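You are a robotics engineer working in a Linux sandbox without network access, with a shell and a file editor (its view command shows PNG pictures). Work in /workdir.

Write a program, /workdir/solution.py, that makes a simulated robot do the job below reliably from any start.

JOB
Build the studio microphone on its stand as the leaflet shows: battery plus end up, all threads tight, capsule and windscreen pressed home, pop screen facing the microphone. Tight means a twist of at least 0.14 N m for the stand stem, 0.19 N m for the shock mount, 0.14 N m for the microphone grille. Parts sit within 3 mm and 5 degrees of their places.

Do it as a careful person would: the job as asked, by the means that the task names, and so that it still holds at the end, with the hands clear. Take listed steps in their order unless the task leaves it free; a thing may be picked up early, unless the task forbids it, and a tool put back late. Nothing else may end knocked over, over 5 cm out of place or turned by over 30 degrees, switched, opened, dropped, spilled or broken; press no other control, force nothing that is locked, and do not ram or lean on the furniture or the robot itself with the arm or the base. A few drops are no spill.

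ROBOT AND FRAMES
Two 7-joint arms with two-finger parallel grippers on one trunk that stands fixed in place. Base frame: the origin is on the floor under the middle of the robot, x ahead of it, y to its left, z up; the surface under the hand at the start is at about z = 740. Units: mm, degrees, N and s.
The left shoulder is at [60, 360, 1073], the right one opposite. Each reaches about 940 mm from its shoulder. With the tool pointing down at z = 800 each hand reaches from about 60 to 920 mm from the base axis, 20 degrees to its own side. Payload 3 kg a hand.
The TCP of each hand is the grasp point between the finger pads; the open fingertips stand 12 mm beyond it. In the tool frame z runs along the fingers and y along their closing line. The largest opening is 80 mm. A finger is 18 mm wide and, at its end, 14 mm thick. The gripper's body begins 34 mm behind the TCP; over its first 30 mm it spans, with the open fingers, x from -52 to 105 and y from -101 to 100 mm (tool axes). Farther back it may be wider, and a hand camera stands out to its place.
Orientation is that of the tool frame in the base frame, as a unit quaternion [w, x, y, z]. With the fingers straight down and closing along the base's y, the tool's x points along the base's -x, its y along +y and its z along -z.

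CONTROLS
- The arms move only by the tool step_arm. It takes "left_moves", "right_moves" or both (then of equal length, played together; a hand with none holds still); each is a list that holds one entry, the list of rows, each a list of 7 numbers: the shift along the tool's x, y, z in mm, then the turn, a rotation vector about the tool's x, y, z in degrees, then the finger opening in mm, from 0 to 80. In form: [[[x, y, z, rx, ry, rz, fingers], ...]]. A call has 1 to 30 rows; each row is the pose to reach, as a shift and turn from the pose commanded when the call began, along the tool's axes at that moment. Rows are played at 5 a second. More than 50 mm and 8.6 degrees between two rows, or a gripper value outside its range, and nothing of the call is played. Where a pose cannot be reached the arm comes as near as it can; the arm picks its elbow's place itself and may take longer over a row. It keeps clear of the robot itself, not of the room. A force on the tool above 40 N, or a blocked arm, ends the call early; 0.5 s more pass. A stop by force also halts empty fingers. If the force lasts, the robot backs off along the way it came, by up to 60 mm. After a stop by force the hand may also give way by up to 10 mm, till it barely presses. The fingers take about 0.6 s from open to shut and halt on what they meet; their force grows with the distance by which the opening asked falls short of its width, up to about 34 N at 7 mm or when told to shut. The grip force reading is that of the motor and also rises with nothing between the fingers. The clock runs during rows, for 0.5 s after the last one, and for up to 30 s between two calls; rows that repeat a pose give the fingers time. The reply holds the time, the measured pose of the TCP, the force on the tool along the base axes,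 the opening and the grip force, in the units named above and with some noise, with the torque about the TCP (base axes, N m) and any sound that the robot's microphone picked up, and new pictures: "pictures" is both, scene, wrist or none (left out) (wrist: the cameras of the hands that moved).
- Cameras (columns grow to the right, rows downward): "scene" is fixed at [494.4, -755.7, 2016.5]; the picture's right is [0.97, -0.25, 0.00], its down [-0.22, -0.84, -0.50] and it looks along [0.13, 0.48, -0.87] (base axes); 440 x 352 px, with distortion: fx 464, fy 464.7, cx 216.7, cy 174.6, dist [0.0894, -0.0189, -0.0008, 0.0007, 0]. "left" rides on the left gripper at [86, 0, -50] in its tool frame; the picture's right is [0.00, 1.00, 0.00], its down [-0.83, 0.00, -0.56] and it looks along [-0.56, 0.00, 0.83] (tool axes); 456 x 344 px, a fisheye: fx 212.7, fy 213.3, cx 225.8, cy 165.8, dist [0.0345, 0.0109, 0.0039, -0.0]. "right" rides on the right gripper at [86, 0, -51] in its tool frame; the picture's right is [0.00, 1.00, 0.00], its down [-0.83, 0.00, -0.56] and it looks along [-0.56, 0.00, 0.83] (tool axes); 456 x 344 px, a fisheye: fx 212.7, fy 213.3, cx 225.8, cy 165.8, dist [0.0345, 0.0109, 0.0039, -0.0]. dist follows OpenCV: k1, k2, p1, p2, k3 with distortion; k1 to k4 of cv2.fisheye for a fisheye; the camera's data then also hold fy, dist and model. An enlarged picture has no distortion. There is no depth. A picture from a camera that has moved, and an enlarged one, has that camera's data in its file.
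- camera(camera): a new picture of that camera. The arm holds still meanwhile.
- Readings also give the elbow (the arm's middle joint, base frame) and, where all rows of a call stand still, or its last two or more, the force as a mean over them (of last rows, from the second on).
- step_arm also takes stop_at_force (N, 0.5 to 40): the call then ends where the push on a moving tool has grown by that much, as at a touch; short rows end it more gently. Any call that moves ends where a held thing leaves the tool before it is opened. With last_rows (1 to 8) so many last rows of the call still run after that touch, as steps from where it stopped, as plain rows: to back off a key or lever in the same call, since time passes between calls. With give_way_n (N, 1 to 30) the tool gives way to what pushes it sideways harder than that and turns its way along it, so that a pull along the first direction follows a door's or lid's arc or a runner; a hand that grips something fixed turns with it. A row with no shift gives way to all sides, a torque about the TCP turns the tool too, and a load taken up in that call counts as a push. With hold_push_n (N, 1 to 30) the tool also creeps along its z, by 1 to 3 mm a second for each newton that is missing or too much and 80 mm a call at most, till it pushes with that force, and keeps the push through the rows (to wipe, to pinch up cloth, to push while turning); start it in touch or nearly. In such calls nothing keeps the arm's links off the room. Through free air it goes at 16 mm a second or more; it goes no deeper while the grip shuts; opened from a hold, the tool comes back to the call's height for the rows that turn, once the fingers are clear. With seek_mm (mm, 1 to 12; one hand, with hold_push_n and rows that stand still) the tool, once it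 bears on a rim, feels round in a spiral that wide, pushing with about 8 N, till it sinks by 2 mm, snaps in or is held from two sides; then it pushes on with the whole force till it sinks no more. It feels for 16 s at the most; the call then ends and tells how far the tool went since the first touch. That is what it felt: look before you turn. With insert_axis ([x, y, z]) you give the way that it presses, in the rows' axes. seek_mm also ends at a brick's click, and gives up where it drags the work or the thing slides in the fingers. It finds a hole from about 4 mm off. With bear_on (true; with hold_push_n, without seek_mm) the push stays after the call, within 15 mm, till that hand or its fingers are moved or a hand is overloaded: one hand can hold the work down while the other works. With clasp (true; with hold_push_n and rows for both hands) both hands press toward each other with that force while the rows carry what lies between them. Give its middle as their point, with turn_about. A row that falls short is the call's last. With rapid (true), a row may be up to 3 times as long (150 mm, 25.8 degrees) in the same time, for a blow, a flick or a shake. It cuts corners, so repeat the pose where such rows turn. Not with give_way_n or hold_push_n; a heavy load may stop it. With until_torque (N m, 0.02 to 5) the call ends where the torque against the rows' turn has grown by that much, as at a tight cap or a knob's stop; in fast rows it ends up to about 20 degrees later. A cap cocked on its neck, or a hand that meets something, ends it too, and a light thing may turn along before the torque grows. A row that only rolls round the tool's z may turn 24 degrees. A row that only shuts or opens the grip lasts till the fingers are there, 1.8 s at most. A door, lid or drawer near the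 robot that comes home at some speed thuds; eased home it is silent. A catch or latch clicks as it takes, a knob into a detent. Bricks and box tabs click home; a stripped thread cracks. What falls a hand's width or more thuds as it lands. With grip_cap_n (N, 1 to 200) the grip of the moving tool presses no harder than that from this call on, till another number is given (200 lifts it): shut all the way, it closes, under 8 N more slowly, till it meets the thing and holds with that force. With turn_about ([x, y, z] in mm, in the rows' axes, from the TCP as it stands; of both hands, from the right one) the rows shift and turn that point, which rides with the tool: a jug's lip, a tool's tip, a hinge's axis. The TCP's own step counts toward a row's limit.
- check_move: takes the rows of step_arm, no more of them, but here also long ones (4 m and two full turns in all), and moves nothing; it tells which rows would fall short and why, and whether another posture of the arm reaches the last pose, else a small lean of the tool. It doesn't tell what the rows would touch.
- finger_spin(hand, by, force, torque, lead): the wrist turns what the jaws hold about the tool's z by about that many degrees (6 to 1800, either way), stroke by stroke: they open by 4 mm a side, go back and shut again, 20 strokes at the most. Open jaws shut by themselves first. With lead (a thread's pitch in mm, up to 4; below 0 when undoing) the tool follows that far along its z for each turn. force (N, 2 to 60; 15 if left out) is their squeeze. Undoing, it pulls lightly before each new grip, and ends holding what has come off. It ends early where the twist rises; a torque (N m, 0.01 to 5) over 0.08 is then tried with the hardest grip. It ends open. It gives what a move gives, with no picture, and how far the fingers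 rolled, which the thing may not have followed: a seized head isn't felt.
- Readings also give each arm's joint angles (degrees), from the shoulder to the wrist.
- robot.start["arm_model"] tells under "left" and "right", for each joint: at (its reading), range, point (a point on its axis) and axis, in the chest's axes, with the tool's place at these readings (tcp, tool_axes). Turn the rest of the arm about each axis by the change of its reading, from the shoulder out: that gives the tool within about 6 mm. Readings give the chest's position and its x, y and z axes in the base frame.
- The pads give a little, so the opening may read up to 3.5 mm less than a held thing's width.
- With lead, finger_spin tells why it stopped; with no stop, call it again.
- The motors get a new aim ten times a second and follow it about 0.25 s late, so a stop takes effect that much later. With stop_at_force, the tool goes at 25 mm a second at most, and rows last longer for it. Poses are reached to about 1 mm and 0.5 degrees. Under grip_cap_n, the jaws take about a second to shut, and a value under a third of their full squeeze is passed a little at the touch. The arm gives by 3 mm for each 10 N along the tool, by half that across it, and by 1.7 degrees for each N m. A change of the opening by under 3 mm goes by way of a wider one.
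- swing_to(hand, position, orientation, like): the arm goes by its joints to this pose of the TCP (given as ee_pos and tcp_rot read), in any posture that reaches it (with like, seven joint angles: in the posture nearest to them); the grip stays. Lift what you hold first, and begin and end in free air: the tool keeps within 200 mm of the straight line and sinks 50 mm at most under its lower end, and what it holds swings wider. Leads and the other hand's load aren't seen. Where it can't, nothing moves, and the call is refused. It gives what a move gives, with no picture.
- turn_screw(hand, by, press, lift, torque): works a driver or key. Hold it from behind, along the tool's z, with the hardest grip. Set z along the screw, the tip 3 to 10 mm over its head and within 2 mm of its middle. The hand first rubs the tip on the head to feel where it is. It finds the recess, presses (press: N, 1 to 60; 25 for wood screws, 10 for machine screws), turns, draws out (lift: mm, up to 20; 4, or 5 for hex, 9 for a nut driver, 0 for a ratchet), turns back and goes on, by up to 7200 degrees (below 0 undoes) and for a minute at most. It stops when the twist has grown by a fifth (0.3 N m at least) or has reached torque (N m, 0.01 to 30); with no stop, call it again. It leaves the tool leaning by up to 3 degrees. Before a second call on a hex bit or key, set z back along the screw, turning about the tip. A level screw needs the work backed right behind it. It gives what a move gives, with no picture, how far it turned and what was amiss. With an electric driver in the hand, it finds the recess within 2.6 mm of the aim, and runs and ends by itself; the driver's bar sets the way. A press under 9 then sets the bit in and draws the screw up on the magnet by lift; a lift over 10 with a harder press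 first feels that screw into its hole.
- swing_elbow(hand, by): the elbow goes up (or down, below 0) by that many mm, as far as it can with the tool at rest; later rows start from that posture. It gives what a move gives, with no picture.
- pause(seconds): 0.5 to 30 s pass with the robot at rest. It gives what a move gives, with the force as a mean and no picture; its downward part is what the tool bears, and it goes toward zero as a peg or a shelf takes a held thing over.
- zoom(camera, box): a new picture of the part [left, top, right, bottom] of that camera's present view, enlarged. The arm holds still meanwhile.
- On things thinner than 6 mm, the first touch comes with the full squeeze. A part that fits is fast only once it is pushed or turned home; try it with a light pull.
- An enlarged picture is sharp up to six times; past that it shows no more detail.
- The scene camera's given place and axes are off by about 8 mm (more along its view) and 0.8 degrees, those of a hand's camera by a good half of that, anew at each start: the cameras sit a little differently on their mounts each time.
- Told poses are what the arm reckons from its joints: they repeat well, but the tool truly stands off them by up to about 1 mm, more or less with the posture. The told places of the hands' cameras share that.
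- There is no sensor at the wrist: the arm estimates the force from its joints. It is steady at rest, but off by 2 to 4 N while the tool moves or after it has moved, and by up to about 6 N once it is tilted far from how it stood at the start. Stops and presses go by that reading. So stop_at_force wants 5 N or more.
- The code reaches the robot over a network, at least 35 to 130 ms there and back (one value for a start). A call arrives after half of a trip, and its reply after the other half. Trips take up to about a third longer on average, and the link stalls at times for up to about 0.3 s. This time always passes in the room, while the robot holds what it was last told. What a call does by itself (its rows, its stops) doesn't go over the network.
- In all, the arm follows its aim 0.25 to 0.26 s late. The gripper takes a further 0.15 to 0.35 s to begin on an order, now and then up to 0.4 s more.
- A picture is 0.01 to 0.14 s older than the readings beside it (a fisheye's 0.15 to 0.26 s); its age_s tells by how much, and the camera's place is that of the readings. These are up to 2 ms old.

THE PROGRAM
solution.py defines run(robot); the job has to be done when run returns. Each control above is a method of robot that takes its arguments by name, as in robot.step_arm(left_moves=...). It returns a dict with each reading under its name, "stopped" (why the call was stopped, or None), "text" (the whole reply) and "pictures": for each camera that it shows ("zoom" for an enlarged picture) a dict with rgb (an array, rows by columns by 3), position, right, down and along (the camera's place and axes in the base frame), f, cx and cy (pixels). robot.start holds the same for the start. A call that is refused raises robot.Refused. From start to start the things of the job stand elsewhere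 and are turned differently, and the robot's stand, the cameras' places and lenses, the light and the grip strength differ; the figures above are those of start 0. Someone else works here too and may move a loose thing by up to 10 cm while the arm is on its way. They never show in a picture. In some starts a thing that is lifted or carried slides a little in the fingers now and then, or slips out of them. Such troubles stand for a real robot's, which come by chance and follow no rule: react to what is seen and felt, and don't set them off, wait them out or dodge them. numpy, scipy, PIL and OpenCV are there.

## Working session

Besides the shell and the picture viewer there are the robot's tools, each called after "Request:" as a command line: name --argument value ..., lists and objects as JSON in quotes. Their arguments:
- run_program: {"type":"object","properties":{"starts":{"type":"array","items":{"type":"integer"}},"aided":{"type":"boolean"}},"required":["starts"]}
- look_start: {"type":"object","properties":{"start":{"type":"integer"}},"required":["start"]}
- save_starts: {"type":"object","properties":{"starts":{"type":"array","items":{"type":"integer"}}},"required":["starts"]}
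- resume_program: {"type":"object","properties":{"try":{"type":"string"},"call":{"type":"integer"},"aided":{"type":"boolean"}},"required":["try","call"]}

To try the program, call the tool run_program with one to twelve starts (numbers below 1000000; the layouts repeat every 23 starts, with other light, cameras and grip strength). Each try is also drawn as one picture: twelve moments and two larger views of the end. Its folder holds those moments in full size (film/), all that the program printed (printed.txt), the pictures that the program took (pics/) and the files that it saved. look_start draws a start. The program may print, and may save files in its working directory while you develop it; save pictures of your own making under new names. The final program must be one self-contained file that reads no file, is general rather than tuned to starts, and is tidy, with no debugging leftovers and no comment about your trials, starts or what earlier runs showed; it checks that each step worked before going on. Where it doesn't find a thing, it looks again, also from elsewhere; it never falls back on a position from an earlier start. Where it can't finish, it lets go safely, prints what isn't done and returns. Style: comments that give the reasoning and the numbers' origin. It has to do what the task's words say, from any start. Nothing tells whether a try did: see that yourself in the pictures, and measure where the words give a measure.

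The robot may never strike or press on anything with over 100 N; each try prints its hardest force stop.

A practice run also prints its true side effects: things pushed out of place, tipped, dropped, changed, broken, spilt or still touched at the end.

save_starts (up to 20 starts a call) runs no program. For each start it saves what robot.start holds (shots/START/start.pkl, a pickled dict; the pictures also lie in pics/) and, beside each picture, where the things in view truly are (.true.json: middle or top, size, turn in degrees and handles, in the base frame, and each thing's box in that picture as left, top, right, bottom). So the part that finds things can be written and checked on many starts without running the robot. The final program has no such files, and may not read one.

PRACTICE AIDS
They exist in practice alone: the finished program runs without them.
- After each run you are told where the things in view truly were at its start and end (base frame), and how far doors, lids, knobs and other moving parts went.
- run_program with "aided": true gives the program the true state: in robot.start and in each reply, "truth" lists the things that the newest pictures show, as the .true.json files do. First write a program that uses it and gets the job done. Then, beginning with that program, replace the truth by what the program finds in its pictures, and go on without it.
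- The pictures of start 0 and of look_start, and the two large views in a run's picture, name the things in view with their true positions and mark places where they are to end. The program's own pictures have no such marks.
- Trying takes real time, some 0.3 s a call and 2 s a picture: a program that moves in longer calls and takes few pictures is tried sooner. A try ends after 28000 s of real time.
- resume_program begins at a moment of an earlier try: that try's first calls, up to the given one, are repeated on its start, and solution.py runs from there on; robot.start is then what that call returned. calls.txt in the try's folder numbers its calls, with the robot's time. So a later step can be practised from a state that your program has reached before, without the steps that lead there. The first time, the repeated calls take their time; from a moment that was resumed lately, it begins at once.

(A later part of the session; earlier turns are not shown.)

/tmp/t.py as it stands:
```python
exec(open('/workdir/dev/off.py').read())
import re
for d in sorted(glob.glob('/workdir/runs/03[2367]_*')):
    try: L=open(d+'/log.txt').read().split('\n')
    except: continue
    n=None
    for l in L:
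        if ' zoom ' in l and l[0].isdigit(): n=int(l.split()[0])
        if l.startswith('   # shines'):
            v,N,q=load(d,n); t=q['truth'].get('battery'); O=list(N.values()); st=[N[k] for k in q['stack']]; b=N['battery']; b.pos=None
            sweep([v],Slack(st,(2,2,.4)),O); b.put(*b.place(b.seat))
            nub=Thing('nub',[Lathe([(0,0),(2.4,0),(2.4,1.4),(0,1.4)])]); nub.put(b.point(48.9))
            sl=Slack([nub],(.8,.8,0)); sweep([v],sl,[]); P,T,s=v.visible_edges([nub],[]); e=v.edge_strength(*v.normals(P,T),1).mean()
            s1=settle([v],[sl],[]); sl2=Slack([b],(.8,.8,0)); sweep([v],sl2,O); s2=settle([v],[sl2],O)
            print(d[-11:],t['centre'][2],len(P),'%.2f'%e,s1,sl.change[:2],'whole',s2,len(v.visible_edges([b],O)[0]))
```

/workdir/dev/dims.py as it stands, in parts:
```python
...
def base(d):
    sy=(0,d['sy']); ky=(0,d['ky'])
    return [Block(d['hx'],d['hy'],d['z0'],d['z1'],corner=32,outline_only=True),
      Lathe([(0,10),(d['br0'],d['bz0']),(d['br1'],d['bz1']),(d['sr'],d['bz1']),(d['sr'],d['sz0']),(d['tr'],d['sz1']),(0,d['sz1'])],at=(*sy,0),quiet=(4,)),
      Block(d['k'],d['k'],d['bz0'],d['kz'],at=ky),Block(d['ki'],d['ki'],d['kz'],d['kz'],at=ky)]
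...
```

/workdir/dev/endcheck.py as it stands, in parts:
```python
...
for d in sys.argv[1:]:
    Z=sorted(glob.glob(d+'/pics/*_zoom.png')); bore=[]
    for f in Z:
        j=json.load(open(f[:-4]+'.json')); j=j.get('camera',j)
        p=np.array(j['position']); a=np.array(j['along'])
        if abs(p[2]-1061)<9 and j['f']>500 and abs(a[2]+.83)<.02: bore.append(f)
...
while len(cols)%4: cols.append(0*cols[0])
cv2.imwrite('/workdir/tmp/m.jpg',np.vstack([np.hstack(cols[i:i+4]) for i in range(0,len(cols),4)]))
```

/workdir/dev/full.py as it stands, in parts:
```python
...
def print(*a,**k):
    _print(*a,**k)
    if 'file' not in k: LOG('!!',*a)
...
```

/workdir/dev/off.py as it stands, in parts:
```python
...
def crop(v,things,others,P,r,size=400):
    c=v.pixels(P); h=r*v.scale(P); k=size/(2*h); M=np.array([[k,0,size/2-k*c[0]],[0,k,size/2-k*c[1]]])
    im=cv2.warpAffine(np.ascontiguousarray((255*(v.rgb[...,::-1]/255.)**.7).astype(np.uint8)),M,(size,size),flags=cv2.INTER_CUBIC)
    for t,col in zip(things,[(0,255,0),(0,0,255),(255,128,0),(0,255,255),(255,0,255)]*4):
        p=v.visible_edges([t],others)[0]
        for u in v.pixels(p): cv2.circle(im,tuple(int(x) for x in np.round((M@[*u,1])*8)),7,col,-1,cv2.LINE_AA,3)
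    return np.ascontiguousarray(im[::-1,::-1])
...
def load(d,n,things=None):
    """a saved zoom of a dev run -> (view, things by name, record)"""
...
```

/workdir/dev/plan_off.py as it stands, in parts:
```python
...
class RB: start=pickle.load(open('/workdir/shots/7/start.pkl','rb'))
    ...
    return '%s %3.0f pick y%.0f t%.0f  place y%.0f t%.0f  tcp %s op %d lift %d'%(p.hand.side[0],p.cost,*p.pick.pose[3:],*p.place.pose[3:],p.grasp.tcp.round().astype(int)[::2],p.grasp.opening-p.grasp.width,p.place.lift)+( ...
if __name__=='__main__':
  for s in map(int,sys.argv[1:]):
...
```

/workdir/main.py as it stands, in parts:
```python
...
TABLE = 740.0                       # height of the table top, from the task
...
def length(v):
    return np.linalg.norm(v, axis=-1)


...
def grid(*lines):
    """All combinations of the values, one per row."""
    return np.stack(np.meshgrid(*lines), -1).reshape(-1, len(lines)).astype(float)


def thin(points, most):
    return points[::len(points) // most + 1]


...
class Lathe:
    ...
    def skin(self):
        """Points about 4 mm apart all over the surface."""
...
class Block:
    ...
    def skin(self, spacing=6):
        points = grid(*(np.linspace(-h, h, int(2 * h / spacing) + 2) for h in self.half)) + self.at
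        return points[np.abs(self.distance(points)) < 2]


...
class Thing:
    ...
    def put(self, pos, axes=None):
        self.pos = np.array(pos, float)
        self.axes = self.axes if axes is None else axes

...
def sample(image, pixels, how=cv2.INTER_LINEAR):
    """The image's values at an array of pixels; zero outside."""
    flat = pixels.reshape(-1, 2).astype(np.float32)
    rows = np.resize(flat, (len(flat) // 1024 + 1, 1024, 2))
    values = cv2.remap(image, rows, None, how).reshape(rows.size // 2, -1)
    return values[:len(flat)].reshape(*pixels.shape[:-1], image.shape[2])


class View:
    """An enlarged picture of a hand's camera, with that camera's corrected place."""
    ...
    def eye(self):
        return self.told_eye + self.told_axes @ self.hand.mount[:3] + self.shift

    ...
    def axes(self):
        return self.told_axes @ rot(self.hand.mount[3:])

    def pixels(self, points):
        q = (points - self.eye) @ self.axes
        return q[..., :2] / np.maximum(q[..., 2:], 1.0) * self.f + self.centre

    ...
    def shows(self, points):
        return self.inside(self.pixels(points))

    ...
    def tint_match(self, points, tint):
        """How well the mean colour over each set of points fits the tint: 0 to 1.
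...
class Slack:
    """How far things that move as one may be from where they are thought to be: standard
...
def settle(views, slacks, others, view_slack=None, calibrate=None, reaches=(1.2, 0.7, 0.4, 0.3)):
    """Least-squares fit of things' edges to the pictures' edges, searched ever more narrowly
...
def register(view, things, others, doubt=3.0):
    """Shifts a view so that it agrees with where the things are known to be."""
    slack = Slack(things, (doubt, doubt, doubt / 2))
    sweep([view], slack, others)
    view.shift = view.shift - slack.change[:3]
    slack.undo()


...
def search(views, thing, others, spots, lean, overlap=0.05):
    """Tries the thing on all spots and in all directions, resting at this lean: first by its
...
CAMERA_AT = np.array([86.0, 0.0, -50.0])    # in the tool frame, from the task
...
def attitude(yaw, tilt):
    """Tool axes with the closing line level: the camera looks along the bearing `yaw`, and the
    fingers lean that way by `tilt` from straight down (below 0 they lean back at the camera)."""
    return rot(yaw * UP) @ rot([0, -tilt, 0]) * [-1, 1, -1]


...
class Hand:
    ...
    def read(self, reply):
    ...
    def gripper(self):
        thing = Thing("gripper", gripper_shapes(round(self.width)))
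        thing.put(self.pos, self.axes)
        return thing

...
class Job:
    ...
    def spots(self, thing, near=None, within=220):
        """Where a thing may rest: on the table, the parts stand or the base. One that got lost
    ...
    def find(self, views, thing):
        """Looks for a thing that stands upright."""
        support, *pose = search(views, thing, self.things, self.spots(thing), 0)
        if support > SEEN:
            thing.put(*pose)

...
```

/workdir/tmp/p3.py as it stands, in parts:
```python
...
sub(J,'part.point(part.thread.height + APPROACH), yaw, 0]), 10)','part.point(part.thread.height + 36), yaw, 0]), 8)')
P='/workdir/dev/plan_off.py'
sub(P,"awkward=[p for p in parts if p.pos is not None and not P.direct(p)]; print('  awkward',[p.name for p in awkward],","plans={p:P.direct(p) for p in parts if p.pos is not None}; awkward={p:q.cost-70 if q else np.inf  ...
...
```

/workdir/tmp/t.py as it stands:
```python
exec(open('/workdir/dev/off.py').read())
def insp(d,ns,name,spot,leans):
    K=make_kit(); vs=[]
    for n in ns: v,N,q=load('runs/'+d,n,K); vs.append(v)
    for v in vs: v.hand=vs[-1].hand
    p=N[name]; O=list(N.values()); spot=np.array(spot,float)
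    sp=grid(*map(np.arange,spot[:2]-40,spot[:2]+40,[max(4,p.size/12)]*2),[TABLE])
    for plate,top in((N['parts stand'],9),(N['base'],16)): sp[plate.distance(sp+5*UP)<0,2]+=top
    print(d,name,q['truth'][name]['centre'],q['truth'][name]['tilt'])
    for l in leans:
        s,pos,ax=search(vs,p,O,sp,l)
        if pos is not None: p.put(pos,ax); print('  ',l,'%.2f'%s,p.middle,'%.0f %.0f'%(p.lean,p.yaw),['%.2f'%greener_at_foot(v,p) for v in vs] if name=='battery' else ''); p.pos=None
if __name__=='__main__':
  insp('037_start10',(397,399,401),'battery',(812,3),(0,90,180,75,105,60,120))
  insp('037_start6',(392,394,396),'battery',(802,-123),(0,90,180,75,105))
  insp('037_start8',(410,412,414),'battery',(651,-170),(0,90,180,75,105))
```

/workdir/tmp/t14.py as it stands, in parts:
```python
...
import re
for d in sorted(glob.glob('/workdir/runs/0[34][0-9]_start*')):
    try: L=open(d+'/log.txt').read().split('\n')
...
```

```bash
cd /workdir && cat > dev/raw.py <<'EOF'
"""views from a clean run's pics/ (no hooks); calibrates as the program does"""
exec(open('/workdir/dev/plan_off.py').read().split("if __name__")[0])
def rawview(j,f,side,width=80):
    q=json.load(open(f[:-4]+'.json')); h=j.hands[side=='right']
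    pic={k:np.array(v) for k,v in q.items()}; pic['rgb']=np.ascontiguousarray(cv2.imread(f)[...,::-1])
    h.axes=np.array([pic[k] for k in('right','down','along')]).T@h.camera_axes.T; h.pos=pic['position']-h.axes@CAMERA_AT; h.width=width
    h.other.pos=np.array([400,540*h.other.outward,1080.]); h.other.axes=attitude(0,0)
    v=View(pic,h,[h.gripper(),h.other.gripper()]); v.n=f[-12:-9]; return v
def first_survey(d):
    j=Job(RB); Z=sorted(glob.glob('/workdir/runs/'+d+'/pics/*_zoom.png')); near,far=[],[]
    for k,side in enumerate(('left','right')):
        vs=[rawview(j,f,side) for f in Z[7*k:7*k+7]]; near+=[vs[0],*vs[1::2]]; far+=vs[2::2]; h=j.hands[k]
        table=grid(np.arange(600,900,10),np.arange(-150,150,10),[TABLE]); h.table_tint=np.median(sample(near[-1].tints,near[-1].pixels(table)),0)[:3]
    j.find(near,j.base)
    for k,side in enumerate(('left','right')):
        vs=[rawview(j,f,side) for f in Z[14+4*k:18+4*k]]
        for v in vs: register(v,[j.base],[],7)
        settle(vs,[Slack([j.base],(5,5,0),(0,0,1))],[],[0.3]*4,j.hands[k],(1.5,1.2,0.7,0.4,0.3))
    j.base.pos[2]=TABLE
    return j,{t.name:t for t in j.things},near,far,Z
EOF
cat > tmp/t15.py <<'EOF'
exec(open('/workdir/dev/raw.py').read())
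j,N,near,far,Z=first_survey('043_start137'); print(j.base.pos,[h.mount for h in j.hands])
_c=confirm
def confirm(views,thing,*a):
    was=thing.pos.copy(); s=_c(views,thing,*a); f=sys._getframe(1).f_locals
    print('%.2f'%f.get('score',0),was,'->',thing.pos,'%.2f'%s); return s
p=N['stem']; r=search(near,p,j.things,j.spots(p),0); print(r[:2]); ims=[]
for pos in (r[1],[585,199,740]):
    p.put(pos,np.eye(3)); confirm(near,p,j.things)
    vs=sorted((v for v in near if v.shows(p.middle)),key=lambda v: length(v.pixels(p.middle)-v.centre))[:3]
    print([(v.n,'%.2f'%v.tint_match(thin(p.skin(),60),p.tint)) for v in vs])
    row=[crop(v,[p],j.things,np.array([580,199,760.]),50,300) for v in (vs*3)[:3]]
    v=rawview(j,Z[22],'right',36); confirm([v],p,j.things,2.5); row.append(crop(v,[p],j.things,np.array([580,199,760.]),50,300))
    ims.append(np.hstack(row))
cv2.imwrite('/workdir/tmp/m.jpg',np.vstack(ims))
EOF
python3 tmp/t15.py
```

```text
[741.54 -26.37 740.  ] [array([-1.66,  4.15,  5.2 ,  0.27, -0.09, -0.11]), array([ 1.72,  7.3 ,  4.33, -0.3 , -0.14,  0.03])]
0.80 [574. 176. 740.] -> [575.52 176.31 740.06] 0.47
0.78 [574. 180. 740.] -> [575.52 176.72 740.04] 0.47
0.59 [570.  32. 740.] -> [569.65  31.01 740.01] 0.41
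0.47 [ 898. -168.  740.] -> [ 899.15 -171.42  740.03] 0.44
0.44 [ 934. -216.  740.] -> [ 933.36 -214.53  739.94] 0.21
0.43 [994. -68. 740.] -> [992.68 -68.92 740.  ] 0.54
0.43 [ 902. -168.  740.] -> [ 901.41 -171.37  739.98] 0.45
0.40 [998. -92. 740.] -> [998.34 -89.68 740.01] 0.39
(np.float64(0.4662856572102416), array([575.52, 176.31, 740.06]))
0.00 [575.52 176.31 740.06] -> [575.69 176.34 740.1 ] 0.48
[('011', '0.95'), ('014', '0.85'), ('008', '0.88')]
0.00 [575.69 176.34 740.1 ] -> [574.26 177.26 740.09] 0.38
0.00 [585. 199. 740.] -> [583.86 199.17 740.04] 0.84
[('011', '0.89'), ('008', '0.75'), ('014', '0.80')]
0.00 [583.86 199.17 740.04] -> [586.59 198.49 739.67] 0.95
```

View /workdir/tmp/m.jpg

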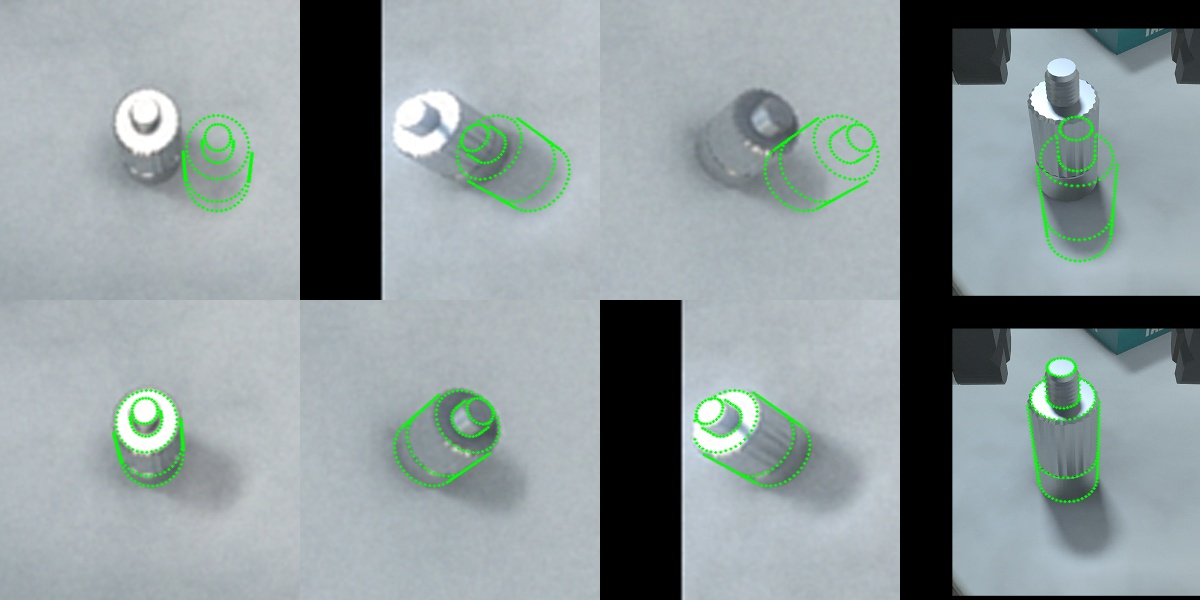

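```bash
cd /workdir && ls && wc -l src/*.py solution.py && cmp solution.py runs/043_start128/solution.py && echo same && cat b.sh
```

```text
b.sh
dev
main.py
old
pics
runs
shots
solution.py
src
start0
tmp
   406 src/a_core.py
   338 src/b_vision.py
   206 src/c_hand.py
   361 src/d_plan.py
   608 src/e_job.py
  1919 solution.py
  3838 total
same
#!/bin/bash
cd /workdir; cat src/*.py > main.py
if [ -n "$1" ]; then cat main.py dev/common.py > solution.py; for t in "$@"; do cat dev/$t.py >> solution.py; done; else cp main.py solution.py; fi
python3 -c "import ast;ast.parse(open('solution.py').read())"
```

```bash
cd /workdir && cat src/b_vision.py
```

```text
# ---------------------------------------------------------------- measuring in pictures

def sample(image, pixels, how=cv2.INTER_LINEAR):
    """The image's values at an array of pixels; zero outside."""
    flat = pixels.reshape(-1, 2).astype(np.float32)
    rows = np.resize(flat, (len(flat) // 1024 + 1, 1024, 2))
    values = cv2.remap(image, rows, None, how).reshape(rows.size // 2, -1)
    return values[:len(flat)].reshape(*pixels.shape[:-1], image.shape[2])


class View:
    """An enlarged picture of a hand's camera, with that camera's corrected place."""

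    def __init__(self, picture, hand, grippers):
        self.hand, self.grippers, self.rgb = hand, grippers, picture["rgb"]
        self.f, self.centre = picture["f"], np.array([picture["cx"], picture["cy"]])
        # The picture's own place may be some 2 mm off the TCP's, always the same way in the room.
        # What counts here is where things are for the fingers.
        self.told_eye = hand.pos + hand.axes @ CAMERA_AT
        self.told_axes = np.array([picture[k] for k in ("right", "down", "along")]).T
        self.shift = np.zeros(3)        # by how much this arm's reckoning is off here
        self.image = cv2.GaussianBlur(self.rgb.astype(np.float32), (0, 0), 0.8)
        # Three channels of tint, and a fourth that is 1. All are 0 on the hand's own fingers.
        self.tints = cv2.transform(np.log(self.image + 8), np.array(
            [[1 / 3, 1 / 3, 1 / 3, 0], [1, 0, -1, 0], [-0.5, 1, -0.5, 0], [0, 0, 0, 1]]))
        for finger in grippers[0].shapes[6:]:
            corners = self.pixels(finger.skin(40) @ grippers[0].axes.T + grippers[0].pos)
            cv2.fillConvexPoly(self.tints, cv2.convexHull(corners.astype(np.int32)), (0, 0, 0, 0))

    @property
    def eye(self):
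        return self.told_eye + self.told_axes @ self.hand.mount[:3] + self.shift

    @property
    def axes(self):
        return self.told_axes @ rot(self.hand.mount[3:])

    def pixels(self, points):
        q = (points - self.eye) @ self.axes
        return q[..., :2] / np.maximum(q[..., 2:], 1.0) * self.f + self.centre

    def inside(self, pixels):
        return ((pixels > 4) & (pixels < np.array(self.rgb.shape[1::-1]) - 5)).all(-1)

    def shows(self, points):
        return self.inside(self.pixels(points))

    def scale(self, point):
        """Pixels per mm at this point."""
        return self.f / max((point - self.eye) @ self.axes[:, 2], 1.0)

    def tint_match(self, points, tint):
        """How well the mean colour over each set of points fits the tint: 0 to 1.

        Brightness counts little, since it changes with shadow and shine."""
        means = sample(self.tints, self.pixels(points)).mean(-2)
        miss = means[..., :3] / (means[..., 3:] + 1e-6) - self.hand.table_tint - tint
        allowed = [0.45, 0.16, 0.09] + np.array([0, 0.25, 0.15]) * length(tint[1:])
        return np.exp(-0.5 * ((miss / allowed) ** 2).sum(-1)) * (means[..., 3] > 0.4)

    def gradients(self):
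        """The picture's gradients by their doubled angle, so that it doesn't matter which side is
        darker. They saturate at a few grey levels: a faint outline counts like a strong one."""
        gx, gy = (cv2.Sobel(self.image, -1, *d) / 8 for d in ((1, 0), (0, 1)))
        power = (gx * gx + gy * gy).sum(2)
        field = np.dstack([(gx * gx - gy * gy).sum(2), 2 * (gx * gy).sum(2)])
        return field / (power + 6 + 3 * np.median(power))[..., None]

    @functools.lru_cache(32)
    def field(self, blur):
        return cv2.GaussianBlur(self.gradients, (0, 0), blur)

    def edge_strength(self, pixels, across, blur):
        """How well the picture has edges at these pixels that lie square to `across`: -1 to 1."""
        field = sample(self.field(1.3 ** max(-2, round(np.log(blur + 1e-3) / np.log(1.3)))), pixels)
        nx, ny = across[..., 0], across[..., 1]
        return field[..., 0] * (nx * nx - ny * ny) + field[..., 1] * 2 * nx * ny

    def normals(self, points, tangents):
        pixels = self.pixels(points)
        along = unit(self.pixels(points + 0.1 * tangents) - pixels)
        return pixels, along[..., ::-1] * [-1, 1]

    def nearest_edges(self, pixels, across, reach):
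        """For each pixel: how far along `across` the best edge lies, and its worth, 0 to 1."""
        steps = np.arange(-reach - 1, reach + 1.1, 0.5)
        line = pixels[:, None] + across[:, None] * steps[:, None]
        aside = 1.5 * across[:, None, ::-1] * [-1, 1]
        profile = sum(sample(self.image, line + k * aside, cv2.INTER_CUBIC) for k in (-1, 0, 1)) / 3
        slope, steps = length(profile[:, 2:] - profile[:, :-2]), steps[2:-2]
        left, middle, right = slope[:, :-2], slope[:, 1:-1], slope[:, 2:]
        merit = middle * np.exp(-(steps / reach) ** 2) * ((middle > left) & (middle >= right))
        best = np.arange(len(pixels)), merit.argmax(1)
        left, middle, right = left[best], middle[best], right[best]
        bend = np.minimum(left + right - 2 * middle, -1e-6)
        offset = steps[best[1]] + 0.25 * np.clip((left - right) / bend, -1, 1)
        return offset, np.where(merit[best] > 0, middle ** 2 / (middle ** 2 + 40), 0)

    def visible_edges(self, things, others):
        """The things' edges that are in the picture and behind nothing else: points, tangents,
        and how surely they show."""
        found = []
        for thing in things:
            points, tangents, rim = thing.edges(self.eye)
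            keep = self.shows(points)
            for other in [*others, *self.grippers]:
                if other is not thing and other.pos is not None and keep.any():
                    keep[keep] = ~other.hides(points[keep], self.eye)
            found.append(np.c_[points, tangents, 0.3 + 0.7 * rim][keep])
        found = np.vstack(found)
        return found[:, :3], found[:, 3:6], found[:, 6]


class Slack:
    """How far things that move as one may be from where they are thought to be: standard
    deviations of a shift along, and a turn about, three axes through a pivot."""

    def __init__(self, things, shift, turn=(0, 0, 0), axes=np.eye(3), pivot=None):
        self.things, self.axes = things, axes
        self.sigma = np.maximum(np.array([*shift, *turn], float), 1e-3)
        self.pivot = things[0].pos.copy() if pivot is None else pivot
        self.poses = [(thing.pos.copy(), thing.axes.copy()) for thing in things]
        self.change = np.zeros(6)

    def motion(self, changes):
        """The rigid motions of these changes, as turns and offsets."""
        turns = Rotation.from_rotvec(changes[..., 3:] @ self.axes.T, degrees=True).as_matrix()
        return turns, self.pivot + changes[..., :3] @ self.axes.T - turns @ self.pivot

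    def apply(self, change):
        self.change = change
        turn, offset = self.motion(change)
        for thing, (pos, axes) in zip(self.things, self.poses):
            thing.put(turn @ pos + offset, turn @ axes)

    def undo(self):
        self.apply(np.zeros(6))


def sweep(views, slack, others):
    """Tries a grid of poses over 2.5 deviations, then finer ones round the best, and moves the
    things to where most of their edges lie on edges of the pictures."""
    slack.undo()
    edges = [view.visible_edges(slack.things, others) for view in views]
    # A turn counts by how far it moves the farthest point.
    local = (np.vstack([thing.skin() for thing in slack.things]) - slack.pivot) @ slack.axes
    lever = [np.radians(np.hypot(local[:, i - 1], local[:, i - 2]).max()) for i in range(3)]
    mm_per_unit = np.array([1, 1, 1, *lever])
    span, step = 2.5 * slack.sigma * mm_per_unit, 0.4
    while True:
        while np.prod(2 * (span // step) + 1) > 4000:
            step *= 1.1
        lines = [np.arange(-(s // step), s // step + 1) * step for s in span]
        changes = slack.change + grid(*lines) / mm_per_unit
        turns, offsets = slack.motion(changes)
        turns, score = turns.swapaxes(1, 2), np.full(len(changes), 1e-3)
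        for view, (points, tangents, sure) in zip(views, edges):
            if len(points):
                pixels, across = view.normals(thin(points, 150) @ turns + offsets[:, None],
                                              thin(tangents, 150) @ turns)
                blur = 0.5 * step * view.scale(points.mean(0))
                score += view.edge_strength(pixels, across, blur) @ thin(sure, 150)
        prior = np.exp(-0.02 * ((changes / slack.sigma) ** 2).sum(1))
        slack.apply(changes[np.argmax(score * prior)])
        if step < 0.6:
            return
        span, step = np.minimum(span, 1.1 * step), step / 2.5


def settle(views, slacks, others, view_slack=None, calibrate=None, reaches=(1.2, 0.7, 0.4, 0.3)):
    """Least-squares fit of things' edges to the pictures' edges, searched ever more narrowly
    (`reaches`, in mm). `view_slack` lets each view shift, since the arms' reckoning is off by
    up to 1 mm; `calibrate` is a hand whose camera's mounting is fitted as well.

    Returns, for each slack, its support: the share of visible edges that the pictures bear out.
    """
    view_slack = view_slack or [0.0] * len(views)
    # The task gives the mounting's error as some 4 mm and 0.5 degrees.
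    sigma = np.concatenate([s.sigma for s in slacks] + [[max(v, 1e-3)] * 3 for v in view_slack]
                           + [[4, 4, 4, 0.5, 0.5, 0.5]])
    origin = np.concatenate([np.zeros(6 * len(slacks)), *(v.shift for v in views), np.zeros(6)])
    origin, first_view = origin * (not calibrate), 6 * len(slacks)
    for reach in reaches:
        rows, misses, worths, shares = [], [], [], []
        for (i, slack), (j, view) in itertools.product(enumerate(slacks), enumerate(views)):
            points, tangents, sure = view.visible_edges(slack.things, others)
            if not len(points):
                continue
            pixels, across = view.normals(points, tangents)
            scale = view.scale(points.mean(0))
            miss, worth = view.nearest_edges(pixels, across, max(2.0, round(reach * scale)))
            # How each miss changes as its point moves, and so with each unknown.
            g = np.stack([((view.pixels(points + 0.01 * e) - pixels) * across).sum(1) / 0.01
                          for e in np.eye(3)], 1)
            row = np.zeros((len(points), len(sigma)))
            pivot = slack.pivot + slack.axes @ slack.change[:3]
            row[:, 6 * i:6 * i + 6] = np.c_[g @ slack.axes,
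                                            np.radians(np.cross(points - pivot, g)) @ slack.axes]
            row[:, first_view + 3 * j:first_view + 3 * j + 3] = -g
            if view.hand is calibrate:
                row[:, -6:] = -np.c_[g @ view.axes,
                                     np.radians(np.cross(points - view.eye, g)) @ view.axes]
            # Misses are counted in units of their expected size: half a pixel of blur, and
            # 0.1 mm for the facets that the round parts really have.
            noise = np.hypot(0.5, 0.1 * scale)
            rows.append(row / noise)
            misses.append(miss / noise)
            worths.append(worth)
            shares.append(np.outer(sure, np.arange(len(slacks)) == i))
        if not rows:
            return np.zeros(len(slacks))
        rows, misses, worths, shares = map(np.concatenate, (rows, misses, worths, shares))
        state = np.concatenate([s.change for s in slacks] + [v.shift for v in views]
                               + [calibrate.mount if calibrate else np.zeros(6)])
        step = np.zeros(len(sigma))
        for width in np.geomspace(max(1.5, 5 * reach), 1.5, 5):
            # Neighbouring points err alike, so eight of them count as one.
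            weight = worths / (1 + ((misses - rows @ step) / width) ** 2) ** 2 / 8
            step = np.linalg.solve(rows.T @ (rows * weight[:, None]) + np.diag(sigma ** -2.0),
                                   rows.T @ (weight * misses) - (state - origin) / sigma ** 2)
        state += step
        for i, slack in enumerate(slacks):
            slack.apply(state[6 * i:6 * i + 6])
        for j, view in enumerate(views):
            view.shift = state[first_view + 3 * j:first_view + 3 * j + 3]
        if calibrate:
            calibrate.mount = state[-6:]
    borne_out = np.minimum(1, 2 * worths) * (np.abs(misses - rows @ step) < 2)
    return borne_out @ shares / np.maximum(shares.sum(0), 15)


def register(view, things, others, doubt=3.0):
    """Shifts a view so that it agrees with where the things are known to be."""
    slack = Slack(things, (doubt, doubt, doubt / 2))
    sweep([view], slack, others)
    view.shift = view.shift - slack.change[:3]
    slack.undo()


def resting_slack(thing, shift, turn):
    """The slack of a thing at rest. One that is propped up may tip about its lowest point."""
    if not 3 < thing.lean < 177:
        return Slack([thing], (shift, shift, 0.4), (0, 0, turn if thing.period else 0))
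    frame, skin, pivot = rot(thing.yaw * UP), thing.skin(), thing.middle
    if not thing.propped:
        return Slack([thing], (shift, shift, 0.4), (0, 0.6, turn), frame, pivot)
    lowest = skin[skin[:, 2] < skin[:, 2].min() + 1].mean(0)
    return Slack([thing], (shift, shift, 1), (0, 3.5, turn), frame, lowest)


def greener_at_foot(view, battery):
    """The battery's ends differ little in outline, but the wrapper is white at the plus end."""
    axis, sight = battery.axes[:, 2], view.eye - battery.middle
    flank = battery.radius * unit(sight - sight @ axis * axis)
    ends = np.array([[battery.point(end + k) + flank for k in range(8)] for end in (4, 39)])
    foot, top = sample(view.tints, view.pixels(ends))[..., 2].mean(1)
    return foot - top


def confirm(views, thing, others, shift=2.0, turn=2.0):
    """Fits a resting thing near where it is thought to be, in the three views that have it
    nearest their middle. Returns the support, lessened where the colour is wrong."""
    views = sorted((view for view in views if view.shows(thing.middle)),
                   key=lambda view: length(view.pixels(thing.middle) - view.centre))[:3]
    if not views:
        return 0.0
    slack = resting_slack(thing, shift, turn)
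    sweep(views[:1], slack, others)
    for view in views[1:]:
        register(view, [thing], others, 1.5)
    support, = settle(views, [slack], others, [0.0] + [1.0] * (len(views) - 1))
    colour, stand = ([view.tint_match(thin(thing.skin(), 60), tint) for view in views]
                     for tint in (thing.tint, STAND_TINT))
    # The parts stand's round holders look much like the capsule, but are paler. One view can't
    # tell, since the capsule's top shines white from straight above.
    if thing.name == "capsule" and len(views) > 1 and sum(stand) > sum(colour):
        support /= 2
    if thing.name == "battery" and sum(greener_at_foot(view, thing) for view in views) < 0:
        support /= 2
    for view in views:
        view.shift = np.zeros(3)
    return support * min(1.0, 0.5 + max(colour))


def search(views, thing, others, spots, lean, overlap=0.05):
    """Tries the thing on all spots and in all directions, resting at this lean: first by its
    colour, then by its outline. A share `overlap` of it may be inside other things.
    Returns the likeliest pose as (support, pos, axes)."""
    offset, tipped = thing.rest(lean)
    turn = 7.5 if thing.size > 60 else 12
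    seen = [view.shows(spots + (offset + tipped[:, 2] * thing.height / 2) * UP) for view in views]

    # The outline hardly changes within a tile of 90 mm, or within some 10 degrees of view.
    @functools.cache
    def outline(direction):
        thing.put(np.zeros(3), np.eye(3))
        return [thin(a, 90) for a in thing.edges(400 * unit(np.array(direction) + 1e-3))[:2]]

    tiles, found = (spots[:, :2] // 90) @ [1000, 1], []
    for yaw in np.arange(0, 360 if lean % 180 else thing.period or 1, turn):
        axes, feet = rot(yaw * UP) @ tipped, spots + rot(yaw * UP) @ offset
        colour = np.zeros((len(views), len(spots)))
        for view, shown, match in zip(views, seen, colour):
            match[shown] = view.tint_match(feet[shown, None] + thin(thing.own_skin, 24) @ axes.T,
                                           thing.tint)
        likely = colour.max(0) > 0.4
        for tile in np.unique(tiles[likely]):
            these = likely & (tiles == tile)
            middle, score = feet[these].mean(0), np.zeros((len(views) + 1, these.sum()))
            for i in np.flatnonzero(colour[:, these].max(1) > 0.2):
                view = views[i]
                direction = tuple(np.round(6 * unit((view.eye - middle) @ axes)))
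                points, tangents = (a @ axes.T for a in outline(direction))
                strength = view.edge_strength(view.pixels(points + feet[these, None]),
                                              view.normals(points + middle, tangents)[1],
                                              max(1.5, thing.size / 30) * view.scale(middle))
                score[i] = strength.mean(1) * colour[i, these] ** 0.3
            score = np.sort(score, 0)[-2:].sum(0)
            found.append((score.max(), feet[these][score.argmax()], axes))
    found.sort(key=lambda f: -f[0])
    best, best_merit = (0.0, None, np.eye(3)), 0.0
    for score, pos, axes in found[:8]:
        if score <= 0 or (score < 0.6 * found[0][0] and best[0] > 0.6):
            break
        thing.put(pos, axes)
        support = confirm(views, thing, others, max(2.0, thing.size / 25), turn / 3)
        # Two things can't be in the same place, and one that is propped up touches another.
        gaps = np.min([np.full(len(thing.own_skin), 99)] + [
            other.distance(thing.skin()) for other in others
            if other is not thing and other.pos is not None], axis=0)
        possible = (gaps < -2.5).mean() < overlap and (gaps.min() < 5 or not thing.propped)
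        if possible and support * score ** 0.5 > best_merit:
            best, best_merit = (support, thing.pos, thing.axes), support * score ** 0.5
    thing.pos = None
    return best
```

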